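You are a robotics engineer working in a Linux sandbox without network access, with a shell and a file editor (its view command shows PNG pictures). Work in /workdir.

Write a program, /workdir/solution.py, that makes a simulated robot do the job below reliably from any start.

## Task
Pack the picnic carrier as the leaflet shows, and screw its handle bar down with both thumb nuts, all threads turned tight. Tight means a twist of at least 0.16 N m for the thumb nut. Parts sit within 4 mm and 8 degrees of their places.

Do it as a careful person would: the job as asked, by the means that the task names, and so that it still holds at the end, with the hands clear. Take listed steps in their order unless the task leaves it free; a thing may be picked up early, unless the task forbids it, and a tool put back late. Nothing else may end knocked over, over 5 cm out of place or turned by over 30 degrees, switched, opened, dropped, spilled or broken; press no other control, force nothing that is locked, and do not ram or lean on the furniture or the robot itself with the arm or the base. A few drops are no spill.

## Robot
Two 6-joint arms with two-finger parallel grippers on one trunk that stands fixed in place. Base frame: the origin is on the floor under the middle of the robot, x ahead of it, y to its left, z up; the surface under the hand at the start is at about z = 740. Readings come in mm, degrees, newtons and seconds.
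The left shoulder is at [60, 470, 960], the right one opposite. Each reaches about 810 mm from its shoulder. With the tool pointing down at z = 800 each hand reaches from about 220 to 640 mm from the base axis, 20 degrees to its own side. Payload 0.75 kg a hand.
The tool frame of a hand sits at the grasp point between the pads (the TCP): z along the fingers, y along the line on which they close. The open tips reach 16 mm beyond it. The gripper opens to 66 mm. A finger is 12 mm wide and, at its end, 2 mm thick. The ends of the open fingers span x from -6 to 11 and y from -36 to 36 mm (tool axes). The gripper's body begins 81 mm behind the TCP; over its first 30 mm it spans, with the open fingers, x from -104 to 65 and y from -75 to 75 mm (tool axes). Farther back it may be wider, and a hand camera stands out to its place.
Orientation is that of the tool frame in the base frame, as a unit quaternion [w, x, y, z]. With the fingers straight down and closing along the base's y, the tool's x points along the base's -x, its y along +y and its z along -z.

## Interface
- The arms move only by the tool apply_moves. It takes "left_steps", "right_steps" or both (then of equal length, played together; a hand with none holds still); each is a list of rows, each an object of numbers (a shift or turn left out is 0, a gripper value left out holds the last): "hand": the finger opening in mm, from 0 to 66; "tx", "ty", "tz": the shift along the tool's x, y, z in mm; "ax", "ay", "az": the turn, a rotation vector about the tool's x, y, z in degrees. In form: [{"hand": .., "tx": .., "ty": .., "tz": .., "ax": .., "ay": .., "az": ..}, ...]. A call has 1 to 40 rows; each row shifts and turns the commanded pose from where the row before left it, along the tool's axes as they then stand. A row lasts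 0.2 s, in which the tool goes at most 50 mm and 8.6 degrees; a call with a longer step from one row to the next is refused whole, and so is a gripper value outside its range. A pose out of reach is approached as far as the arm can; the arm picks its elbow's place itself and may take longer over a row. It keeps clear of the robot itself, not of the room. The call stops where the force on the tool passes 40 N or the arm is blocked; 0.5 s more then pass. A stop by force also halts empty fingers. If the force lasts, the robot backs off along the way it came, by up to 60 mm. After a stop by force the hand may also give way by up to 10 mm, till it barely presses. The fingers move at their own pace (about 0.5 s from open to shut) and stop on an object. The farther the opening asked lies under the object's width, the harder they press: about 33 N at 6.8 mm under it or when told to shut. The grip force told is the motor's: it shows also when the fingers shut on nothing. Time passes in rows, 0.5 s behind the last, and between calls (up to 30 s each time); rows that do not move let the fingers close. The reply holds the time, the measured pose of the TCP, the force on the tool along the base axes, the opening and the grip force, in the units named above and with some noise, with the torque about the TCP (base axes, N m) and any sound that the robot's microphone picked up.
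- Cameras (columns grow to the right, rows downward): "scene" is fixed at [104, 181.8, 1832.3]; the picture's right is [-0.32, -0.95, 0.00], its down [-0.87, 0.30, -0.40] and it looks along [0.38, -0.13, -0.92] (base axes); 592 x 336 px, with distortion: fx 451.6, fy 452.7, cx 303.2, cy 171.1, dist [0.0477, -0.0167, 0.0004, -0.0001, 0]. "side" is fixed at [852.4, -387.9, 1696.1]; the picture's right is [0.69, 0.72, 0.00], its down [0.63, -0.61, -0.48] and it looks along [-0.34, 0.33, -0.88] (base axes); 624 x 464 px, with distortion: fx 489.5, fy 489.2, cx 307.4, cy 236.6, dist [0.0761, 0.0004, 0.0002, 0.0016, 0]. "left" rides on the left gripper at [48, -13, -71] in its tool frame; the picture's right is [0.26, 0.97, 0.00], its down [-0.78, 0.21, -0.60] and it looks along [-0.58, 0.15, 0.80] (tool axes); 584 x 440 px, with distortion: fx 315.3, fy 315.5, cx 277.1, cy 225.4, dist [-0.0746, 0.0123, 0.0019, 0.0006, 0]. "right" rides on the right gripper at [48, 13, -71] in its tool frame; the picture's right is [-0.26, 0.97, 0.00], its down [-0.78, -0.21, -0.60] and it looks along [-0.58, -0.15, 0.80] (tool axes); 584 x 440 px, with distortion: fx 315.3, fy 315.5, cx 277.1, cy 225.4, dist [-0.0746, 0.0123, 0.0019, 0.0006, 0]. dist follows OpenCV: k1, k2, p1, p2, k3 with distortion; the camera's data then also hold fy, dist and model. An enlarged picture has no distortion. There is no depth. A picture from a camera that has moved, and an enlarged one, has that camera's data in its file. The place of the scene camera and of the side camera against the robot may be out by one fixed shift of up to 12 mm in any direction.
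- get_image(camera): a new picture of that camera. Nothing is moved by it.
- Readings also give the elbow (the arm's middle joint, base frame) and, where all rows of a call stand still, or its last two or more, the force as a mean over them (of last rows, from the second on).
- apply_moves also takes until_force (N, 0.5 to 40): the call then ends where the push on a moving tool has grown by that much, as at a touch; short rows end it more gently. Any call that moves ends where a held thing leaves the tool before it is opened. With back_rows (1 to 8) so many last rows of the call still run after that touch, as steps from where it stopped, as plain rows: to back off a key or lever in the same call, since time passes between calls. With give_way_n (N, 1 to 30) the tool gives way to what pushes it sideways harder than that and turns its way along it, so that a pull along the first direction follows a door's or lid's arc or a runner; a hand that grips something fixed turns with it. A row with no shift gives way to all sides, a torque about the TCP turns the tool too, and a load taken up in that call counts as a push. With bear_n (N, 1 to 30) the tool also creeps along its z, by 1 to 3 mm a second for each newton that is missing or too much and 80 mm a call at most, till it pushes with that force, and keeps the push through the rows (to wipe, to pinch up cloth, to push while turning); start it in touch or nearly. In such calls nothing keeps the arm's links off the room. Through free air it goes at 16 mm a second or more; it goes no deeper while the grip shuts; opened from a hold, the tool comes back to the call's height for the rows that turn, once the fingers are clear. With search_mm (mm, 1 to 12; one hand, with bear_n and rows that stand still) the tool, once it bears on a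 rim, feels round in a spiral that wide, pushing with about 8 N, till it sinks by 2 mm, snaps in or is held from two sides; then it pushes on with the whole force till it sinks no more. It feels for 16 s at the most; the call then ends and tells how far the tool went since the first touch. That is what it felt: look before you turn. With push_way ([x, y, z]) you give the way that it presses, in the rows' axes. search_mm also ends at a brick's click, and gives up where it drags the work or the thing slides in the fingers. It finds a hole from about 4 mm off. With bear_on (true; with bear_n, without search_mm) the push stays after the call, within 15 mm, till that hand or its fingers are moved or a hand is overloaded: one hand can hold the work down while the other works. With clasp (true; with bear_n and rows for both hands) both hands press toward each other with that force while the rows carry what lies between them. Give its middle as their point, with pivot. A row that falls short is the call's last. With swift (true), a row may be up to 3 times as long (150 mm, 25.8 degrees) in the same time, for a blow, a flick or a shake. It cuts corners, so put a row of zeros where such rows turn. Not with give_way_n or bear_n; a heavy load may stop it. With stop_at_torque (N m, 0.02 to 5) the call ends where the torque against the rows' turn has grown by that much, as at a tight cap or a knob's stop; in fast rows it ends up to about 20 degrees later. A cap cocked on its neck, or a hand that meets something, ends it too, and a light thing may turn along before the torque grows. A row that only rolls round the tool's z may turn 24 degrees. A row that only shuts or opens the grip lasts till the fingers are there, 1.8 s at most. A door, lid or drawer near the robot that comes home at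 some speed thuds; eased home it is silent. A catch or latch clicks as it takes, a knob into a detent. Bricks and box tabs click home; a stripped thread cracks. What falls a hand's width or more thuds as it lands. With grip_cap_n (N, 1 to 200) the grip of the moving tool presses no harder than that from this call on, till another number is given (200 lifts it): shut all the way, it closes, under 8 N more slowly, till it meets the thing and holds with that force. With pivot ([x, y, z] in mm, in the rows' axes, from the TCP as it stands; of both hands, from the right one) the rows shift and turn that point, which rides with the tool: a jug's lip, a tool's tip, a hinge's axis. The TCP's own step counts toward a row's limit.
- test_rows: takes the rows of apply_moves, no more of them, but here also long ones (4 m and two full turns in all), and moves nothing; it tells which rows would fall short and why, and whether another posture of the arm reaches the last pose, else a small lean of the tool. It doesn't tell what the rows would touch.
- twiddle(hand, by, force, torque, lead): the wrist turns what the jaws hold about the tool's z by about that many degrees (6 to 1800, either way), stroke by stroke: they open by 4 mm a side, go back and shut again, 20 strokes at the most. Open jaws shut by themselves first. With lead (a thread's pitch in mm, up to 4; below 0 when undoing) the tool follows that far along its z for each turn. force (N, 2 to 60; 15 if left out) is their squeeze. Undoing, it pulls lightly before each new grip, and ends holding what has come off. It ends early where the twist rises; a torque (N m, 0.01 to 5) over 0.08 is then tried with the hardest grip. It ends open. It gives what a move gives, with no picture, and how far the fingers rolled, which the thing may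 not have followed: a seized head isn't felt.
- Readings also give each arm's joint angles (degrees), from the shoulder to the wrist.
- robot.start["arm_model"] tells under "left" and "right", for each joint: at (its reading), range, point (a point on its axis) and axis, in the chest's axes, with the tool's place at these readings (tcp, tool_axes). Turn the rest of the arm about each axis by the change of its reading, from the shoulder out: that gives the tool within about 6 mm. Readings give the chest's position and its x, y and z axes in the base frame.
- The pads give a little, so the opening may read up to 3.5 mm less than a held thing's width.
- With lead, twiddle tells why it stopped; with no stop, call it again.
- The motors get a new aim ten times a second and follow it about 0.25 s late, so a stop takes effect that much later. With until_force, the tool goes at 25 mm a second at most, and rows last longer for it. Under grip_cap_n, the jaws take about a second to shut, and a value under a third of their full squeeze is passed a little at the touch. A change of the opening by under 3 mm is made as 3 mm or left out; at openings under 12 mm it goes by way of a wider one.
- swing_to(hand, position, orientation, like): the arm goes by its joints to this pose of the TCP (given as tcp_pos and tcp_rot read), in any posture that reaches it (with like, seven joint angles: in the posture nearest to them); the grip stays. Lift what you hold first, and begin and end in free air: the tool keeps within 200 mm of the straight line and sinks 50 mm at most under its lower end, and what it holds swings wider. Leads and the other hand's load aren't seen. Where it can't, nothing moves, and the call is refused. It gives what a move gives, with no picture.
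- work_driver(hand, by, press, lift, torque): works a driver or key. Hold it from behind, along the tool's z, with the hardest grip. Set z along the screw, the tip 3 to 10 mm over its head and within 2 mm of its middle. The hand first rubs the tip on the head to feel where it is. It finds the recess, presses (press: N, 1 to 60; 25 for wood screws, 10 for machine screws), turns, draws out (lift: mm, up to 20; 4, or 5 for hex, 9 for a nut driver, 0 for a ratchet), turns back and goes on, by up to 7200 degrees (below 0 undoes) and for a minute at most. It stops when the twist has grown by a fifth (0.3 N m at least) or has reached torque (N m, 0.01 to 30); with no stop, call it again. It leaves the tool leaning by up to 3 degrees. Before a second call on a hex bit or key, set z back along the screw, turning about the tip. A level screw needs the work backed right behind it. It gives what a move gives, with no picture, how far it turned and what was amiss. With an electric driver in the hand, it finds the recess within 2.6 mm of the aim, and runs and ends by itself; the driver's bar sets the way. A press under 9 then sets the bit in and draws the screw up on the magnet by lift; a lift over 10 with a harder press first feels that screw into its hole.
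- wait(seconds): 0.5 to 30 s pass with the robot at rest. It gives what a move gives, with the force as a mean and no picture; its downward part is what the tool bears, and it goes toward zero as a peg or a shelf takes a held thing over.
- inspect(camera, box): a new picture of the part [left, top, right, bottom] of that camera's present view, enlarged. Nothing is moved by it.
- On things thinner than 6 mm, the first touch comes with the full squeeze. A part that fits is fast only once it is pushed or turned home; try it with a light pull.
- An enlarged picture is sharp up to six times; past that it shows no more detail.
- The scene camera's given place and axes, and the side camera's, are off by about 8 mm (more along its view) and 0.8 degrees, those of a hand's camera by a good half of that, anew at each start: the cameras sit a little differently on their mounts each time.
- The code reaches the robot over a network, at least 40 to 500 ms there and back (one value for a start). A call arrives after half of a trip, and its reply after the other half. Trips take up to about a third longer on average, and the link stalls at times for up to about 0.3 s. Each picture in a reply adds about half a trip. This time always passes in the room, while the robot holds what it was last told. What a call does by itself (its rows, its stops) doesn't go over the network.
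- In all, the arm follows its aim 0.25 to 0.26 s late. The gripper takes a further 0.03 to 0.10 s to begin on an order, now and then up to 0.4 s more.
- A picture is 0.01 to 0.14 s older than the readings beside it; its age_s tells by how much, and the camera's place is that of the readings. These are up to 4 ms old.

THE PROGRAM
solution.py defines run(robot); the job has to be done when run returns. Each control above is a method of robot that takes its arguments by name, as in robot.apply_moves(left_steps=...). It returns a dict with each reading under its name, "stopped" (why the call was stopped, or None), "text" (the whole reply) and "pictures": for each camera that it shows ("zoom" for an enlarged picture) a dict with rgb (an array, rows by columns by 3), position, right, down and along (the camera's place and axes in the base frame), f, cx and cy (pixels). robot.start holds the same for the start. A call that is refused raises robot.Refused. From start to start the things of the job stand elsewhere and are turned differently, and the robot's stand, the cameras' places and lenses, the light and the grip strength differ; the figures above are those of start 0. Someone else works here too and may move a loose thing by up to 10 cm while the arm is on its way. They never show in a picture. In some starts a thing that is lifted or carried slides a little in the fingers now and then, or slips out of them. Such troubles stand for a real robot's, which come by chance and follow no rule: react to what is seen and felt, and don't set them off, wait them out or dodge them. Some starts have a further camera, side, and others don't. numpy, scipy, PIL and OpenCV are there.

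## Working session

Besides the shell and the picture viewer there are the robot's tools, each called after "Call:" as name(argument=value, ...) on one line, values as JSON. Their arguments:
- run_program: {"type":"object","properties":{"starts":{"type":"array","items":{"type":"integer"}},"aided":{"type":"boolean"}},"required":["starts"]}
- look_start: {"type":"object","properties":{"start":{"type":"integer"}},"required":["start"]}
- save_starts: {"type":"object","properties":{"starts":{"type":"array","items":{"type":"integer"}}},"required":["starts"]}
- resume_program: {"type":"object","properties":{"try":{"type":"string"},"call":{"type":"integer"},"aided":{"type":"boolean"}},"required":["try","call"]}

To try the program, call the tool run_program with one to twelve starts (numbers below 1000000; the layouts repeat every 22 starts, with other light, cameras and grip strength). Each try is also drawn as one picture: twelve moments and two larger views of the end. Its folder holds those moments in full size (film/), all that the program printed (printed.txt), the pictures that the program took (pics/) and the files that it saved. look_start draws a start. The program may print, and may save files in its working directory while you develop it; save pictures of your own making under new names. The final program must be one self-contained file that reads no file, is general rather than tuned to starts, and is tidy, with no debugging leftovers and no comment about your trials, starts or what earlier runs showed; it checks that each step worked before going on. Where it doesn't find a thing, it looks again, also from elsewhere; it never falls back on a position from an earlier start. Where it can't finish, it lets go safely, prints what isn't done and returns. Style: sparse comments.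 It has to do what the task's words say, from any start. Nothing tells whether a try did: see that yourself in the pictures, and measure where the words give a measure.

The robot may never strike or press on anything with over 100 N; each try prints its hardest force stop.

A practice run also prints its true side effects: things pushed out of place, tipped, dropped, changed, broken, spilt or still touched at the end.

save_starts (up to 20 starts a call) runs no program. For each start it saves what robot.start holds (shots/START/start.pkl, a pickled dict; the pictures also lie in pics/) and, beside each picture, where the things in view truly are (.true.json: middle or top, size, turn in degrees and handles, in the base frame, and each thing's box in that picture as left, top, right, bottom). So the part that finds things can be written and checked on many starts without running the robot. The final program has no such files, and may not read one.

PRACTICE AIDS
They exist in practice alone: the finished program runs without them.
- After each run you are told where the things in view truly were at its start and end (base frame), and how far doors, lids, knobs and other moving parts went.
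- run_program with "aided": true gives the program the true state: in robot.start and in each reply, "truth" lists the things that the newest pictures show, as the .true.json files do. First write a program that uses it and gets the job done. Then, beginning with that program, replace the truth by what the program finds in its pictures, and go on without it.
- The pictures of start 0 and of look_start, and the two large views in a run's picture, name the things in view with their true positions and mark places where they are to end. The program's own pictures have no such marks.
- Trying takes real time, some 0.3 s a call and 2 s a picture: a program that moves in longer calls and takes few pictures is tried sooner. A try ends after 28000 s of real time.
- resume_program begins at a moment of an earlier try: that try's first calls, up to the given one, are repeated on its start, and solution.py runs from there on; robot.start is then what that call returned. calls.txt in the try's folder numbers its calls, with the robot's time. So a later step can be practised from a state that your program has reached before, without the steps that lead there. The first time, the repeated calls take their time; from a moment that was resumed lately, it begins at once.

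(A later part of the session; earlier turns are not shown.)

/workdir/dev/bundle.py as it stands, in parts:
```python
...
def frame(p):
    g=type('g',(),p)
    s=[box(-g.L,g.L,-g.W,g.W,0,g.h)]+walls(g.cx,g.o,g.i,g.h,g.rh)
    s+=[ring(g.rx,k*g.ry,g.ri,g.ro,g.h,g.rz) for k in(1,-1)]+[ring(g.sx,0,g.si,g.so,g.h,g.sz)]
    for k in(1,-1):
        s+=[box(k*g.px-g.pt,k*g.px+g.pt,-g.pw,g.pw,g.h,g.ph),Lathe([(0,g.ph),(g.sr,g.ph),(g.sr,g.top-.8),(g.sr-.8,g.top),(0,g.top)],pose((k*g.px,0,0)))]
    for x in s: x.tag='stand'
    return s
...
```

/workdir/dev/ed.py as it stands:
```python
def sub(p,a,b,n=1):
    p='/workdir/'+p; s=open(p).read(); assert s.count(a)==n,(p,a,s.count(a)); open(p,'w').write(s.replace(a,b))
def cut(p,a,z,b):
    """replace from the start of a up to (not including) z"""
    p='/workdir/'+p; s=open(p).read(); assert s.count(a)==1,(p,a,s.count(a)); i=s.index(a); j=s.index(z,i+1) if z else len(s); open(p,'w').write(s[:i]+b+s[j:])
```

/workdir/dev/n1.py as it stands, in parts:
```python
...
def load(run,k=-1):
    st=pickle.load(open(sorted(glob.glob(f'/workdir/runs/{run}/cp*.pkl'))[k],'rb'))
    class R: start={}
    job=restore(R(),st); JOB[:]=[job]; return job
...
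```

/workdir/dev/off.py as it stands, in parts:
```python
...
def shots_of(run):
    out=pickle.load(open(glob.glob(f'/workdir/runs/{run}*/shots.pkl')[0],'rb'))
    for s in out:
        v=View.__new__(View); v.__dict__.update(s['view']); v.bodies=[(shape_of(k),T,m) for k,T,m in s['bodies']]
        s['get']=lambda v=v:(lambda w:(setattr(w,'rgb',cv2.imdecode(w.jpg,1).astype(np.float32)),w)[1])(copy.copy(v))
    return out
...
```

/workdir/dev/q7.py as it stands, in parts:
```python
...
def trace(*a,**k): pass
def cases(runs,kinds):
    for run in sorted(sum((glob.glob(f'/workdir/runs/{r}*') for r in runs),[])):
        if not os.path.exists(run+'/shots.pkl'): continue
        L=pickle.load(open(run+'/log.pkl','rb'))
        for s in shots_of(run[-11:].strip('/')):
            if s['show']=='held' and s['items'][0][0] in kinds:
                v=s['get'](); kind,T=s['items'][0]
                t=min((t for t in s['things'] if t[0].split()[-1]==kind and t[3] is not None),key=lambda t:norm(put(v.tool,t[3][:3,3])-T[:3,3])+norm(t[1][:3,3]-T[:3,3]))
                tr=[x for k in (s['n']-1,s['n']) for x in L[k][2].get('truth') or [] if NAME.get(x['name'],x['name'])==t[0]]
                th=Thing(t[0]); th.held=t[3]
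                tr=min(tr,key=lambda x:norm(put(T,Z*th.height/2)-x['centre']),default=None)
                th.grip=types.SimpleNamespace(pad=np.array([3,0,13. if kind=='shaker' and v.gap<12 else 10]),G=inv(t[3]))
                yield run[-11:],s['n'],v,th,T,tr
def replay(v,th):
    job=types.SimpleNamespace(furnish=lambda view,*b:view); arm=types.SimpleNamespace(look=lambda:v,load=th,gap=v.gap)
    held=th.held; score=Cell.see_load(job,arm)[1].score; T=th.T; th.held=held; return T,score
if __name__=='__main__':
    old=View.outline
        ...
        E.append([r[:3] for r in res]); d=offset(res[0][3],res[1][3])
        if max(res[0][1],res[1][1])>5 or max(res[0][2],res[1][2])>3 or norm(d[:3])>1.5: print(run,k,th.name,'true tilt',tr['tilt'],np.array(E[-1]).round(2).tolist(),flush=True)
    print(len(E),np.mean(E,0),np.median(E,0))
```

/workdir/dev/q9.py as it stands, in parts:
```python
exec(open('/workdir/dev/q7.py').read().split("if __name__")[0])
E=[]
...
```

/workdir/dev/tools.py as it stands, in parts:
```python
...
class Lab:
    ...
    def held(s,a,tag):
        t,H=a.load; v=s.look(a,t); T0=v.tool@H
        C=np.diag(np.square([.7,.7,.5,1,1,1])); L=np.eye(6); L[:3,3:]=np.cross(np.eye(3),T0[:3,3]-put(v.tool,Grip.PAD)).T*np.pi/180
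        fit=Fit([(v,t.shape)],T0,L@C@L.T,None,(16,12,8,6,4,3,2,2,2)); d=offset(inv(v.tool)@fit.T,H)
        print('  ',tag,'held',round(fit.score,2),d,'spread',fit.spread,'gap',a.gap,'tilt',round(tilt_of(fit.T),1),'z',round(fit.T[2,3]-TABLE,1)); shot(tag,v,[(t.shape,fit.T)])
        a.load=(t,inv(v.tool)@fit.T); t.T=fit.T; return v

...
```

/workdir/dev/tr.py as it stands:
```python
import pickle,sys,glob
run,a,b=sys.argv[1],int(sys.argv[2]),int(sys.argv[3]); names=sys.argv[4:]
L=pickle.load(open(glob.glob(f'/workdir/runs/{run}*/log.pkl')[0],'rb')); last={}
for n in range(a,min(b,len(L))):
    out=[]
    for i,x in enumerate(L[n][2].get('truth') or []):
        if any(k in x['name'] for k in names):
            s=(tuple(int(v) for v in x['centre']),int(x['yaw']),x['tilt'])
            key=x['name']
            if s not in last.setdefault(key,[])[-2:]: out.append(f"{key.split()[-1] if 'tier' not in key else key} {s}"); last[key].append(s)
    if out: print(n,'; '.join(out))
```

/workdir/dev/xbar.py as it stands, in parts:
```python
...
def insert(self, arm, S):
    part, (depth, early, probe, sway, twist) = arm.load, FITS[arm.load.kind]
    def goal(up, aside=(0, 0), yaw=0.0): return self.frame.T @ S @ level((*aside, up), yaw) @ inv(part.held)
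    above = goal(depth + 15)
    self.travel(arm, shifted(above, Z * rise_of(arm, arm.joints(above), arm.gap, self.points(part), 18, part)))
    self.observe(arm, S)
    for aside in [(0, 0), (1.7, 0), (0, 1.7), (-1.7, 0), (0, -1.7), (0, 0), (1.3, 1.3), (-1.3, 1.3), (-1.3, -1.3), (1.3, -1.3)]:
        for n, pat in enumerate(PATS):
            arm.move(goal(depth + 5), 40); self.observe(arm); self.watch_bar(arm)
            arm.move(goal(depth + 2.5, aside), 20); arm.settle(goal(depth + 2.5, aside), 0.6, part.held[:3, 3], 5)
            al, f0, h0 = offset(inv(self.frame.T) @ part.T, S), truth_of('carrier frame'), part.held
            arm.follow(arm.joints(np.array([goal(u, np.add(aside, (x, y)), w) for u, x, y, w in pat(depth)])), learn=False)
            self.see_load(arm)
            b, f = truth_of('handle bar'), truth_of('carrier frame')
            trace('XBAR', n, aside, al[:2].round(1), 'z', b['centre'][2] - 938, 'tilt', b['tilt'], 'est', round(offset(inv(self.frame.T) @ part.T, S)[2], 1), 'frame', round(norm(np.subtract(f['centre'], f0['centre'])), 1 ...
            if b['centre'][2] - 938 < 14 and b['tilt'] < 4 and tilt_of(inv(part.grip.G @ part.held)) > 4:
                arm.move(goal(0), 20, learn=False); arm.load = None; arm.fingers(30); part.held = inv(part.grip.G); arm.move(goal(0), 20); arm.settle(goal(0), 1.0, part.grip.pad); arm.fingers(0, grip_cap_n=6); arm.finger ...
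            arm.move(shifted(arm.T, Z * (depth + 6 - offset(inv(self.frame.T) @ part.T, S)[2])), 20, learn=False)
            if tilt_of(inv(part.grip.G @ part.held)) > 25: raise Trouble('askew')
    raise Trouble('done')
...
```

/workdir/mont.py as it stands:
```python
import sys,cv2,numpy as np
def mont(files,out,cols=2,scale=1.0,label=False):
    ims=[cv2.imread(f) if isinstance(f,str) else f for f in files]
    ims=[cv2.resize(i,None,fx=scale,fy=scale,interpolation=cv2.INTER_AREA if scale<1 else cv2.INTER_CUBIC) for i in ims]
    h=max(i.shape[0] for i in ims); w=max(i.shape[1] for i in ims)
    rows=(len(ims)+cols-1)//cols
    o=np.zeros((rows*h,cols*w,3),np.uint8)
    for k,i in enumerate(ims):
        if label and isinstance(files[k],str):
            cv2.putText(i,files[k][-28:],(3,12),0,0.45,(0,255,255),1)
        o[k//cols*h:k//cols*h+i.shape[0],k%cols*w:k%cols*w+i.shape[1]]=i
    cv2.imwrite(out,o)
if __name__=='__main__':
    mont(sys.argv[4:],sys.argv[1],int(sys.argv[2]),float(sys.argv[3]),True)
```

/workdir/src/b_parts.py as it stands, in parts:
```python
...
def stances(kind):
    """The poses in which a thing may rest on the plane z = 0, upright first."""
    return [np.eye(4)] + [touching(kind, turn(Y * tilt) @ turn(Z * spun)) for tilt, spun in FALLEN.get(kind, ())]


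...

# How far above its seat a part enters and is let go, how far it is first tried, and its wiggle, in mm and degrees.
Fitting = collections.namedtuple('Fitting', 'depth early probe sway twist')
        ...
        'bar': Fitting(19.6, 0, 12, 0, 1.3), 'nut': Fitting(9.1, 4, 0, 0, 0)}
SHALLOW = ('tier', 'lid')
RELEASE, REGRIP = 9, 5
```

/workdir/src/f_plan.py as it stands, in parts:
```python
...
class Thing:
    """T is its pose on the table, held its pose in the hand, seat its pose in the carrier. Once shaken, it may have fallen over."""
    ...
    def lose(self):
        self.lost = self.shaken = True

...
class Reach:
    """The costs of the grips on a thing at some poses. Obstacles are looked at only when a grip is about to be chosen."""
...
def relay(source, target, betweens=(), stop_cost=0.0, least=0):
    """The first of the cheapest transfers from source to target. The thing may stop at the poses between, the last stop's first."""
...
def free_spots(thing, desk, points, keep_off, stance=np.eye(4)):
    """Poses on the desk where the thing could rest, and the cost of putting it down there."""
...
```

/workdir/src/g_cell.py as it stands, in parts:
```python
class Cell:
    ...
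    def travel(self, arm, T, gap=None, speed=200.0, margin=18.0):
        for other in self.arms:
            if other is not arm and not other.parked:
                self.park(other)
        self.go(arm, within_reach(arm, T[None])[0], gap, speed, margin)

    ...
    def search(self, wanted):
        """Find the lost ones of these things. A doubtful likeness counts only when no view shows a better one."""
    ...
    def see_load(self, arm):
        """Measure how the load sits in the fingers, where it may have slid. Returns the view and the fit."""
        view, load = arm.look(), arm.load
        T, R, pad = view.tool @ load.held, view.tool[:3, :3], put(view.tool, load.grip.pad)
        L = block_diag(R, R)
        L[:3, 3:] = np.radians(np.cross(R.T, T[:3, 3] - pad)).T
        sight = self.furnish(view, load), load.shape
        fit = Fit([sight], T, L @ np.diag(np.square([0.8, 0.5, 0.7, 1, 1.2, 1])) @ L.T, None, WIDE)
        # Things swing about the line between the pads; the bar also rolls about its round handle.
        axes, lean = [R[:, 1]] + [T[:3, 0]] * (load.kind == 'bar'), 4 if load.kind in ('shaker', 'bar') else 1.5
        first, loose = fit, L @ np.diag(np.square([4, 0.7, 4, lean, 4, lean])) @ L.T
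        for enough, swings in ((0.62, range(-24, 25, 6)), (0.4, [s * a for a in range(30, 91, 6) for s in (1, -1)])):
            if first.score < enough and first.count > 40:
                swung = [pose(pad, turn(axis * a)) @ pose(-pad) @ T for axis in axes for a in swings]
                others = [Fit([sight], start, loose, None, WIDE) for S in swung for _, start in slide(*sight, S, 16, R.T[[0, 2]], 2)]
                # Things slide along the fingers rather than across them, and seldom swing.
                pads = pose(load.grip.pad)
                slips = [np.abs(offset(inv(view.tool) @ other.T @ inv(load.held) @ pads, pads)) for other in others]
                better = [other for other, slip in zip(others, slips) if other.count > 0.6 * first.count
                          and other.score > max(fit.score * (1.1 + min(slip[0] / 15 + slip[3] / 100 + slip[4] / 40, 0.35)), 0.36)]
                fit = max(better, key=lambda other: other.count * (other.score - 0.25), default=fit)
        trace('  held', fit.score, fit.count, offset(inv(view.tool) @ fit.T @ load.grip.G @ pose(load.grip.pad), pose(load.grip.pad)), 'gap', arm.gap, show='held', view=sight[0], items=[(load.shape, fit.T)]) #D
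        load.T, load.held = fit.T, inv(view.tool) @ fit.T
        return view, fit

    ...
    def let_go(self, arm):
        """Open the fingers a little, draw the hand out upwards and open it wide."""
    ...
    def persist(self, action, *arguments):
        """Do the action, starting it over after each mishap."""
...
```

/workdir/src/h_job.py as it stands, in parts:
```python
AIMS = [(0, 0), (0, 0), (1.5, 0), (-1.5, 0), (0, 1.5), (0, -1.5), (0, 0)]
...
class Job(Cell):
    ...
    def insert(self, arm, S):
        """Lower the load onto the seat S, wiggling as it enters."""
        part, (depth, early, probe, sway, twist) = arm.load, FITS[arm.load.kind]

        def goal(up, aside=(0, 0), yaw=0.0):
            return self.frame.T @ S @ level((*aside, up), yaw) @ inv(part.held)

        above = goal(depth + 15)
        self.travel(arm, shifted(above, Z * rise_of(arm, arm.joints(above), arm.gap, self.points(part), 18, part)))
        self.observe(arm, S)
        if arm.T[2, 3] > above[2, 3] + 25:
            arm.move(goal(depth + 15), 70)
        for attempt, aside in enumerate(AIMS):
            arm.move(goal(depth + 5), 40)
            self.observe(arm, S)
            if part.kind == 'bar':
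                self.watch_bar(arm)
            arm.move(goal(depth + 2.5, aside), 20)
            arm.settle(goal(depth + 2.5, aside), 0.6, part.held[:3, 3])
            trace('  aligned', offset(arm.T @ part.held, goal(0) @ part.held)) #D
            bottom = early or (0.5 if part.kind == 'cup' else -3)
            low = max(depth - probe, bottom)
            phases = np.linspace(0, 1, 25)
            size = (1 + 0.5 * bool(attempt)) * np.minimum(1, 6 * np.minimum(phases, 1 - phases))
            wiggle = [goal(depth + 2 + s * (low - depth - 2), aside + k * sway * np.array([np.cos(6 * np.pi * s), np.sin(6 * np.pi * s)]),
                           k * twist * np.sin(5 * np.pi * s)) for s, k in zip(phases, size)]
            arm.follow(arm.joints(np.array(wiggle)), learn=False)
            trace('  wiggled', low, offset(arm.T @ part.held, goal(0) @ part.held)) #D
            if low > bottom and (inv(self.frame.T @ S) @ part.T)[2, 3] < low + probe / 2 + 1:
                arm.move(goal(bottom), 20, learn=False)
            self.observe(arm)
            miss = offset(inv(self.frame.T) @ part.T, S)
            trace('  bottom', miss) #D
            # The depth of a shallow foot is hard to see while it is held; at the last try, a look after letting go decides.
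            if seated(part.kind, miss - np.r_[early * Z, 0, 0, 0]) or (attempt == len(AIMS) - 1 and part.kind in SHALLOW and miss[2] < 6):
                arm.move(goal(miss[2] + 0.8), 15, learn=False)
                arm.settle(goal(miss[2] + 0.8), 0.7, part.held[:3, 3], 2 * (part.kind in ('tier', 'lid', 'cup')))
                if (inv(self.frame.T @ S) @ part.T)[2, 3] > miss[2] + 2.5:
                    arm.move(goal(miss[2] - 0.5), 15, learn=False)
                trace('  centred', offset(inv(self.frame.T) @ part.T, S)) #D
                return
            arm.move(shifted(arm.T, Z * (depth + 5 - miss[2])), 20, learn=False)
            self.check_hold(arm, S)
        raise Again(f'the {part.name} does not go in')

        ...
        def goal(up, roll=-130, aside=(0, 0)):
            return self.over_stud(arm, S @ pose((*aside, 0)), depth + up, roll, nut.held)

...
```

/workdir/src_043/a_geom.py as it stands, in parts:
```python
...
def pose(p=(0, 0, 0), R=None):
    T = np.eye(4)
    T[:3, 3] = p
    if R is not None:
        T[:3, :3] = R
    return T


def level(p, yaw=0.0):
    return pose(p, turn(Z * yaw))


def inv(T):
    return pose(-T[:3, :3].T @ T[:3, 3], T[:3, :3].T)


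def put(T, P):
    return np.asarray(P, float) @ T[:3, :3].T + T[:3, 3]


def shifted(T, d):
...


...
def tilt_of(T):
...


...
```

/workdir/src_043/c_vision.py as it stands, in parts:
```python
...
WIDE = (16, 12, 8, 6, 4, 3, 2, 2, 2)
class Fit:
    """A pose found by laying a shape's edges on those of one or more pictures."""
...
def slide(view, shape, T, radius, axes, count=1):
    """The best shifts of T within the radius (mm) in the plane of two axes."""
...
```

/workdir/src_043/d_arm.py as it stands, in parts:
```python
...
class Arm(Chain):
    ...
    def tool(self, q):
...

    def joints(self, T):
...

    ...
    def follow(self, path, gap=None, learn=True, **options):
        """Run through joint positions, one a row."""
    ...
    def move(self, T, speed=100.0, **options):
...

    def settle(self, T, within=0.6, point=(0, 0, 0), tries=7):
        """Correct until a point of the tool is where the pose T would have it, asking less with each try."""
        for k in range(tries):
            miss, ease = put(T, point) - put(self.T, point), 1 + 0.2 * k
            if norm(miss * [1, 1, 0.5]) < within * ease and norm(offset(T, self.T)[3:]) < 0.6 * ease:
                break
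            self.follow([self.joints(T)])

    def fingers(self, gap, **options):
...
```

```bash
cd /workdir && awk '$1>=690 && $1<=765' runs/046_start72/trace.txt | grep 'held\|bar s\|XBAR\|took' | cut -c1-130; python3 dev/tr.py 046_start72 0 85 bar | tr '\n' ' ' | cut -c1-1500; python3 mont.py /tmp/m.jpg 3 1.0 $(ls runs/046_start72/o07[0-6]*held.jpg | sed -n '1p;3p;4p;5p;9p;11p')
```

```text
703 took bar right tilt 10.00 gap 9.90 [ 0.71 -0.13 -0.61 -0.07 -0.18 -0.12] q [ 17.  30. 112.  -3.  29.  29.]
705   held 0.73 169 [ 5.68  0.13  3.56 -0.84 -0.62  0.08] gap 9.90
707   held 0.71 170 [ 5.66  0.18  3.41 -0.85 -0.59  0.08] gap 9.90
709   bar scene 0.65 180 [-2.6  -0.96  0.01  0.26 -0.02 -0.21] [0.48 0.37 0.99 0.9  0.93 0.33]
713   held 0.49 175 [ 1.27  1.37 11.97 -0.89 -1.05  0.5 ] gap 9.90
713 XBAR 0 (0, 0) [0.5 0.2] z 3.00 tilt 4 est -1.50 frame 0.00 slid 0.60
716   held 0.51 176 [ 1.26  1.35 11.85 -0.84 -1.01  0.29] gap 9.90
718   bar scene 0.64 197 [ 2.2  -0.38 -0.03 -0.14 -0.09  0.37] [0.35 0.3  0.99 0.78 0.86 0.24]
726   held 0.51 178 [ 3.3   1.47 11.6  -0.64 -1.3   0.25] gap 9.90
726 XBAR 1 (0, 0) [-0.6  0.3] z 14.00 tilt 3 est 9.40 frame 0.00 slid 0.50
729   held 0.49 175 [ 3.27  1.44 11.6  -0.64 -1.42  0.26] gap 9.90
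731   bar scene 0.69 188 [ 0.28 -0.22 -0.   -0.19 -0.09  0.47] [0.35 0.3  0.99 0.8  0.85 0.24]
738   held 0.45 179 [ 2.05  1.37 13.58 -0.07 -2.31  0.29] gap 9.90
738 XBAR 2 (0, 0) [ 0.1 -0.6] z 14.00 tilt 3 est 7.70 frame 0.00 slid 1.20
741   held 0.45 177 [ 2.05  1.36 13.6  -0.01 -2.36  0.27] gap 9.90
743   bar scene 0.67 207 [ 0.79  0.6   0.02 -0.16 -0.11  0.63] [0.35 0.29 0.99 0.78 0.84 0.23]
750   held 0.44 176 [ 2.67  0.95 13.51 -0.72 -2.61  0.49] gap 9.90
750 XBAR 3 (0, 0) [-0.1 -0.9] z 16.00 tilt 3 est 9.60 frame 0.00 slid 0.70
753   held 0.46 177 [ 2.63  0.94 13.51 -0.76 -2.75  0.55] gap 9.90
755   bar scene 0.67 190 [ 0.29  0.28  0.03 -0.02 -0.11  0.84] [0.33 0.29 0.99 0.78 0.85 0.23]
761   held 0.67 198 [ 1.6   0.29  4.29 -3.5  -2.47  0.34] gap 9.90
761 XBAR 0 (1.7, 0) [1.6 0.4] z 14.00 tilt 2 est 17.10 frame 0.00 slid 2.70
764   held 0.67 190 [ 1.66  0.29  4.13 -3.75 -2.6   0.34] gap 9.90
0 bar ((413, -363, 765), 178, 0) 22 bar ((363, 1, 967), -75, 0) 24 bar ((364, 6, 967), -76, 1) 25 bar ((364, 6, 966), -76, 1) 28 bar ((363, 4, 957), -75, 0) 29 bar ((362, 1, 957), -75, 0) 30 bar ((362, 1, 941), -75, 4) 32 bar ((364, 1, 966), -75, 4) 33 bar ((363, -1, 962), -75, 4) 35 bar ((363, -2, 962), -75, 4) 37 bar ((362, 0, 969), -76, 3) 38 bar ((362, 0, 963), -75, 4) 39 bar ((362, 0, 962), -76, 4) 40 bar ((361, 0, 964), -75, 4) 41 bar ((362, 2, 970), -75, 3) 42 bar ((362, 1, 963), -76, 3) 43 bar ((362, 1, 952), -75, 3) 45 bar ((362, 3, 969), -76, 3) 46 bar ((362, 2, 969), -75, 3) 47 bar ((362, 2, 968), -75, 3) 50 bar ((362, 1, 963), -75, 4) 51 bar ((362, 0, 962), -76, 4) 52 bar ((363, 0, 966), -75, 3) 53 bar ((362, 0, 966), -75, 3) 54 bar ((361, 0, 964), -76, 4) 55 bar ((362, 0, 952), -76, 3) 57 bar ((363, 1, 971), -76, 3) 58 bar ((362, 0, 970), -75, 3) 60 bar ((362, 0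, 970), -75, 4) 62 bar ((362, 0, 965), -76, 3) 63 bar ((362, 0, 966), -76, 3) 64 bar ((362, -1, 971), -76, 3) 65 bar ((361, -1, 969), -76, 3) 66 bar ((361, -1, 966), -75, 4) 67 bar ((362, 0, 954), -76, 3) 69 bar ((362, 2, 971), -76, 3) 70 bar ((364, 0, 967), -75, 3) 72 bar ((363, 0, 968), -75, 3) 74 bar ((363, -2, 966), -76, 3) 75 bar ((362, -1, 969), -75, 2) 76 bar ((362, -1, 968), -75, 2) 77 bar ((362, -1, 967), -76, 3) 78 bar ((362, 0, 952), -75, 3) 79 bar ((362, 0, 952), -75, 2) 80 bar ((363, -1, 962), -76, 2) 81 bar ((362, 2, 960), -75, 0) 83 bar ((362, 1, 960), -75, 1) 
```

View /tmp/m.jpg

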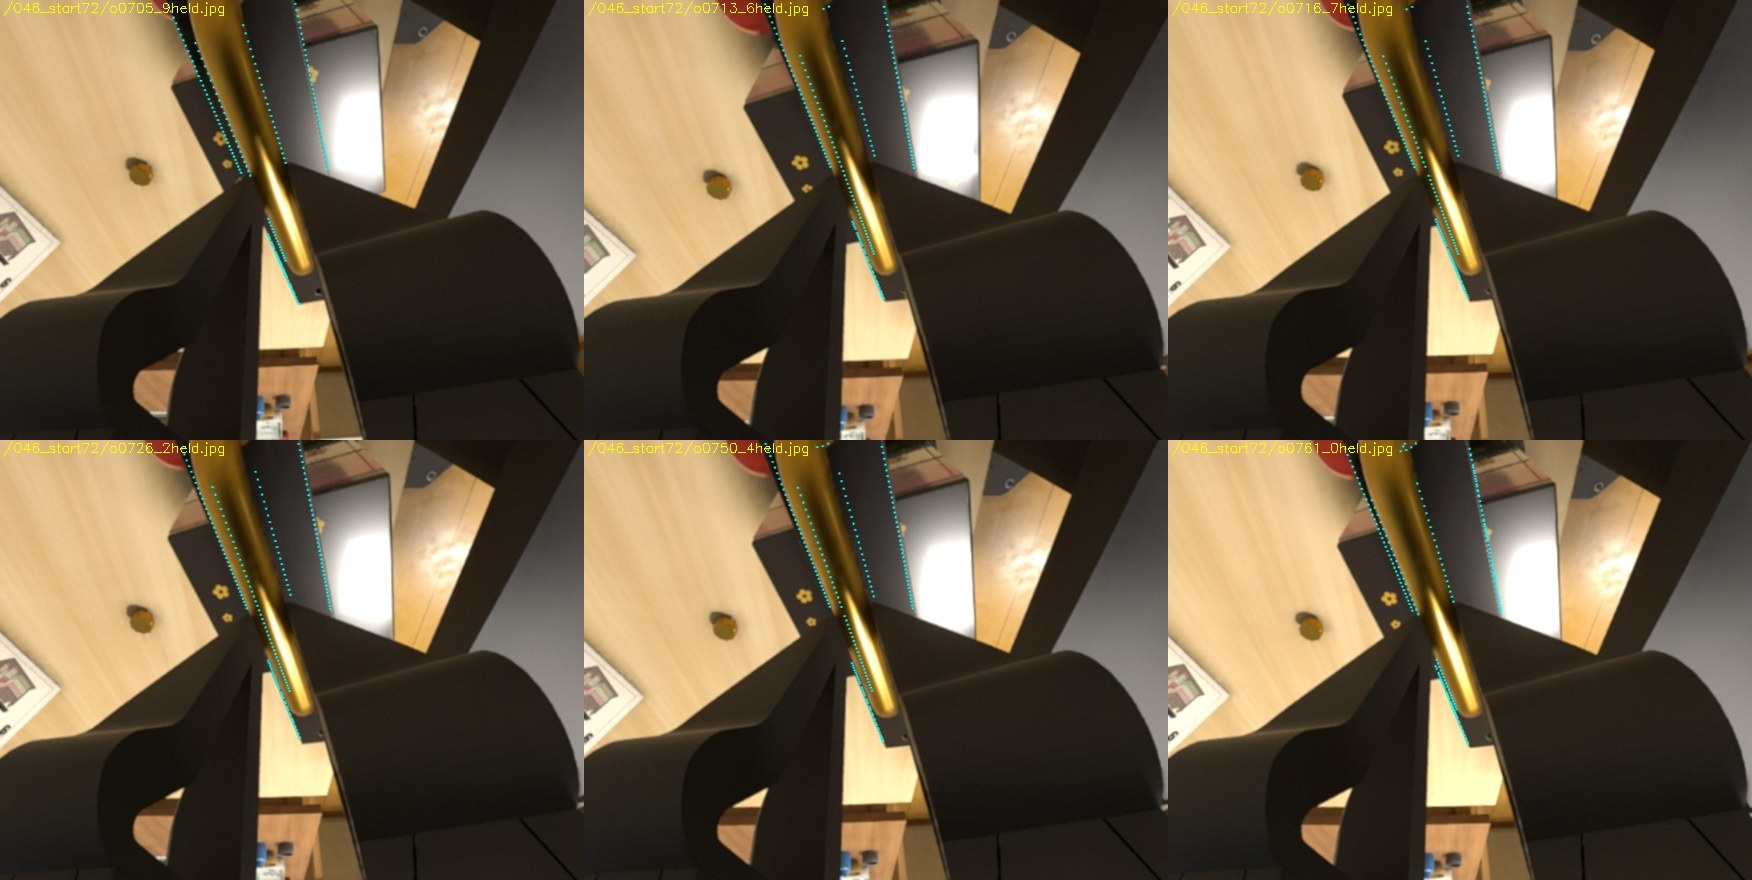

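```bash
cd /workdir && cat > /tmp/e3.py <<'EOF'
exec(open('/workdir/dev/ed.py').read())
sub('src/g_cell.py',"""        T, R, pad = view.tool @ load.held, view.tool[:3, :3], put(view.tool, load.grip.pad)
""","""        centred = shifted(load.held, -Y * put(load.held @ load.grip.G, load.grip.pad))
        T, R, pad = view.tool @ centred, view.tool[:3, :3], put(view.tool, load.grip.pad)
""")
sub('src/g_cell.py',"""                others = [Fit([sight], start, loose, None, WIDE) for S in swung for _, start in slide(*sight, S, 16, R.T[[0, 2]], 2)]
""","""                slid = [start for S in swung for _, start in slide(*sight, S, 16, R.T[[0, 2]], 2)]
                others = [Fit([sight], start, loose, None, WIDE) for start in swung + slid]
""")
EOF
python3 /tmp/e3.py; cat > dev/q10.py <<'EOF'
exec(open('/workdir/dev/q7.py').read().split("if __name__")[0])
import re
E=[];last=None
for run in sorted(sum((glob.glob(f'/workdir/runs/{r}*') for r in sys.argv[1:]),[])):
  L=pickle.load(open(run+'/log.pkl','rb')); sh=shots_of(run[-11:]); n0=int(re.search(r'\d+',open(run+'/trace.txt').read())[0]); n0*=n0>40
  marks=[int(m[1]) for m in re.finditer(r'(\d+) (took bar|XREGRIP)',open(run+'/trace.txt').read())]; lastn=-1
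  for s in sh:
    if s['show']=='held' and s['items'][0][0]=='bar':
        v=s['get'](); T=s['items'][0][1]; k=s['n']; t=[t for t in s['things'] if t[0]=='bar'][0]
        tr=[x for j in range(k-n0-2,k-n0+1) for x in L[j][2].get('truth') or [] if x['name']=='handle bar']
        if any(lastn<m<=k for m in marks): th=Thing('bar'); th.held=t[3]; th.grip=types.SimpleNamespace(pad=np.array([3,0,10.]),G=inv(t[3]))
        lastn=k; dx=(inv(th.held)@t[3])[0,3]; th.held=th.held@pose((dx,0,0))
        U,sc=replay(v,th); th.held=inv(v.tool)@U
        if not tr or tr[-1]['tilt']>60: continue
        tr=tr[-1]; e=[abs(tilt_of(W)-tr['tilt']) for W in (T,U)]+[abs(put(W,Z*th.height/2)[2]-tr['centre'][2]) for W in (T,U)]; E.append(e)
        if e[1]>2.5 or e[3]>3.2: print(run[-11:],k,'true tilt',tr['tilt'],'score',round(sc,2),'tilt old/new',np.round([tilt_of(T),tilt_of(U)],1),'z err',np.round([(put(W,Z*th.height/2)-tr["centre"])[2] for W in (T,U)],1),flush=True)
print(len(E),np.mean(E,0),np.median(E,0))
EOF
(timeout 560 python3 dev/q10.py 046 044 2>&1 | tail -20) & (timeout 560 python3 dev/q10.py 043 2>&1 | tail -20); wait
```

```text
046_start72 770 true tilt 2 score 0.67 tilt old/new [0.7 1.8] z err [ 1.1 -3.3]
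046_start72 810 true tilt 5 score 0.64 tilt old/new [1.8 2.2] z err [ 1.1 -0.2]
046_start72 829 true tilt 4 score 0.6 tilt old/new [4.6 8.8] z err [-0.9 -7.2]
046_start72 839 true tilt 6 score 0.59 tilt old/new [5.1 9.7] z err [ 0.7 -3.8]
046_start72 849 true tilt 9 score 0.52 tilt old/new [12.9 10.4] z err [-5.7  5.6]
046_start72 854 true tilt 6 score 0.58 tilt old/new [ 3.3 11.3] z err [-6.8  3. ]
49 [1.14 0.85 2.34 1.23] [0.63 0.45 1.22 0.68]
043_start57 679 true tilt 7 score 0.58 tilt old/new [7.3 7.5] z err [-6.6 -6.1]
043_start72 721 true tilt 9 score 0.59 tilt old/new [1.7 4.7] z err [4.9 1.2]
043_start72 772 true tilt 14 score 0.6 tilt old/new [ 1.5 18.7] z err [ 0.9 10.7]
043_start72 775 true tilt 14 score 0.56 tilt old/new [ 6.3 17.2] z err [6.5 9.2]
043_start72 779 true tilt 47 score 0.45 tilt old/new [ 0.5 34.6] z err [ 3.  22.9]
70 [2.24 0.89 2.36 1.81] [0.6  0.53 1.67 1.21]
```

```bash
cd /workdir && cat > /tmp/e4.py <<'EOF'
exec(open('/workdir/dev/ed.py').read())
cut('src/b_parts.py',"# How far above its seat a part enters","SHALLOW =","""# How far above its seat a part enters and is let go, how far it is first tried, and its wiggle at the first and at later tries.
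Fitting = collections.namedtuple('Fitting', 'depth early probe sways twist')
FITS = {'tier': Fitting(4.2, 0, 6, (0.8, 1.2), 0.8), 'divider': Fitting(38, 0, 6, (0.5, 0.8), 0), 'lid': Fitting(4, 0, 6, (0.8, 1.2), 0.8),
        'shaker': Fitting(15.3, 7, 6, (1, 1.5), 0), 'flask': Fitting(15.3, 0, 6, (0.8, 1.2), 0), 'cup': Fitting(19, 0, 12, (0, 0), 0),
        'bar': Fitting(19.6, 0, 10, (0, 2.5), 1.3), 'nut': Fitting(9.1, 4, 0, (0, 0), 0)}
""")
sub('src/h_job.py',"part, (depth, early, probe, sway, twist) = arm.load, FITS[arm.load.kind]","part, (depth, early, probe, sways, twist), drift = arm.load, FITS[arm.load.kind], np.zeros(2)")
sub('src/h_job.py',"return self.frame.T @ S @ level((*aside, up), yaw) @ inv(part.held)","return self.frame.T @ shifted(S, (*aside, up)) @ level((0, 0, 0), yaw) @ inv(part.held)")
sub('src/h_job.py',"""        for attempt, aside in enumerate(AIMS):
""","""        for attempt, aim in enumerate(AIMS):
            aside = aim - drift / 2
""")
cut('src/h_job.py',"            phases = np.linspace(0, 1, 25)","            arm.follow(arm.joints(np.array(wiggle))","""            heights = np.linspace(depth + 2, low, int(3 * (depth + 2 - low)) + 1)
            wiggle = []
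            for k, up in enumerate(heights):
                size, a = min(k, len(heights) - 1 - k, 4) / 4, k * np.pi / 4
                sway = size * sways[attempt > 0] * np.array([np.cos(a), np.sin(a)])
                wiggle.append(goal(up, aside + sway, size * twist * np.sin(0.83 * a)))
""")
sub('src/h_job.py',"""            arm.move(shifted(arm.T, Z * (depth + 5 - miss[2])), 20, learn=False)
""","""            drift = np.clip(miss[:2] - aside, -4, 4)
            arm.move(shifted(arm.T, Z * (depth + 5 - miss[2])), 20, learn=False)
""")
sub('src/d_arm.py',"point=(0, 0, 0), tries=7)","point=(0, 0, 0), tries=11)")
EOF
python3 /tmp/e4.py; cat > dev/xtop.py <<'EOF'

def resume(self):
    for name in XNAMES:
        part = next(p for p in self.parts if p.name == name)
        points = self.points(part)
        beds, _ = free_spots(part, self.desk, points, self.frame.crown, stances(part.kind)[1])
        beds = beds[_ < REGRIP + 1.5]
        t = relay(Reach(self.arms, part.kind, part.T, points), Reach(self.arms, part.kind, beds, points))
        trace('XLAY', name, len(beds), t.cost)
        if not t.arm: continue
        arm = t.arm
        self.persist(self.take, arm, part, t.take)
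        T = t.T @ t.leave.G @ inv(part.grip.G)
        self.travel(arm, shifted(T, 25 * Z) @ inv(part.held)); self.see_load(arm)
        arm.move(shifted(T, -1 * Z) @ inv(part.held), 20, learn=False)
        arm.load = None; arm.fingers(25); arm.move(arm.T @ pose((0, 0, -50)), 30); self.let_go(arm)
        part.lose()
        self.persist(self.recover)
        trace('XDONE', name, tilt_of(part.T), part.T[:3, 3])
XNAMES = ['divider', 'green tier']
EOF
cat > dev/xtop2.py <<'EOF'

_resume = resume
def resume(self):
    for p in self.parts: p.shaken = True
    _resume(self)
EOF
./build.sh dev runs/043_start72/cp0797.pkl dev/xtop2.py; sed -n '/def insert/,/def watch_bar/p' src/h_job.py | sed -n '12,32p'
```

```text
            arm.move(goal(depth + 15), 70)
        for attempt, aim in enumerate(AIMS):
            aside = aim - drift / 2
            arm.move(goal(depth + 5), 40)
            self.observe(arm, S)
            if part.kind == 'bar':
                self.watch_bar(arm)
            arm.move(goal(depth + 2.5, aside), 20)
            arm.settle(goal(depth + 2.5, aside), 0.6, part.held[:3, 3])
            trace('  aligned', offset(arm.T @ part.held, goal(0) @ part.held)) #D
            bottom = early or (0.5 if part.kind == 'cup' else -3)
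            low = max(depth - probe, bottom)
            heights = np.linspace(depth + 2, low, int(3 * (depth + 2 - low)) + 1)
            wiggle = []
            for k, up in enumerate(heights):
                size, a = min(k, len(heights) - 1 - k, 4) / 4, k * np.pi / 4
                sway = size * sways[attempt > 0] * np.array([np.cos(a), np.sin(a)])
                wiggle.append(goal(up, aside + sway, size * twist * np.sin(0.83 * a)))
            arm.follow(arm.joints(np.array(wiggle)), learn=False)
            trace('  wiggled', low, offset(arm.T @ part.held, goal(0) @ part.held)) #D
            if low > bottom and (inv(self.frame.T @ S) @ part.T)[2, 3] < low + probe / 2 + 1:
```

Call:
resume_program(try="043_start72", call=797, aided=true)

```text
start 72: the program ran to its end; ended at 2133 s after 421 calls; force stops 0; side effects: none; picture: runs/047_start72/film.png
truly, at the start (base frame, mm): carrier frame middle [478.0, 117.0, 836.0], turned -5.0 degrees; green tier middle [528.0, 480.0, 763.0], turned -43.0 degrees; white tier middle [354.0, 501.0, 763.0], turned 160.0 degrees; pink tier middle [518.0, 304.0, 763.0], turned 172.0 degrees; cross divider middle [321.0, -155.0, 755.0], turned 12.0 degrees; tier lid middle [325.0, 284.0, 754.0], turned -178.0 degrees; sake flask middle [323.0, -273.0, 798.0], turned 48.0 degrees; sake cup middle [419.0, -13.0, 754.0], turned -155.0 degrees; sake flask middle [554.0, -142.0, 798.0], turned 115.0 degrees; sake cup middle [674.0, -248.0, 754.0], turned 140.0 degrees; spice shaker middle [429.0, -129.0, 780.0], turned -116.0 degrees; handle bar middle [413.0, -363.0, 765.0], turned 178.0 degrees; thumb nut middle [500.0, -14.0, 748.0], turned 145.0 degrees; thumb nut middle [603.0, -51.0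, 748.0], turned 161.0 degrees
truly, at the end (base frame, mm): carrier frame middle [361.0, 1.0, 836.0], turned -75.0 degrees; green tier middle [350.0, 46.0, 778.0], turned 15.0 degrees; white tier middle [350.0, 46.0, 820.0], turned 105.0 degrees; pink tier middle [350.0, 46.0, 862.0], turned 15.0 degrees; tier lid middle [349.0, 46.0, 895.0], turned -165.0 degrees; sake flask middle [341.0, -52.0, 812.0], turned 11.0 degrees; sake cup middle [341.0, -53.0, 864.0], turned 158.0 degrees; sake cup middle [405.0, -37.0, 864.0], turned -114.0 degrees; spice shaker middle [384.0, -88.0, 794.0], turned 133.0 degrees; handle bar middle [362.0, 0.0, 938.0], turned -75.0 degrees; thumb nut middle [391.0, -115.0, 931.0], turned 162.0 degrees; thumb nut middle [331.0, 116.0, 931.0], turned 139.0 degrees
FINISHED real 525
RSS 211 calls 422 time 2132.9
END []
```

```bash
cd /workdir && cp -r src src_047 && grep 'topple\|AGAIN' runs/047_start72/trace.txt | head -20; wc -l src/*.py; ls runs | tail -20
```

```text
810 AGAIN the bar stands elsewhere
844 AGAIN the bar slipped from the hand
   173 src/a_geom.py
   182 src/b_parts.py
   144 src/c_vision.py
   151 src/c_wfinder.py
   213 src/d_arm.py
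   107 src/e_calib.py
   355 src/f_plan.py
   499 src/g_cell.py
   429 src/h_job.py
    11 src/z_main.py
  2264 total
042_start59
042_start60
042_start61
042_start62
043_start57
043_start62
043_start63
043_start66
043_start67
043_start69
043_start70
043_start71
043_start72
043_start73
043_start76
043_start81
044_start57
045_start57
046_start72
047_start72
```

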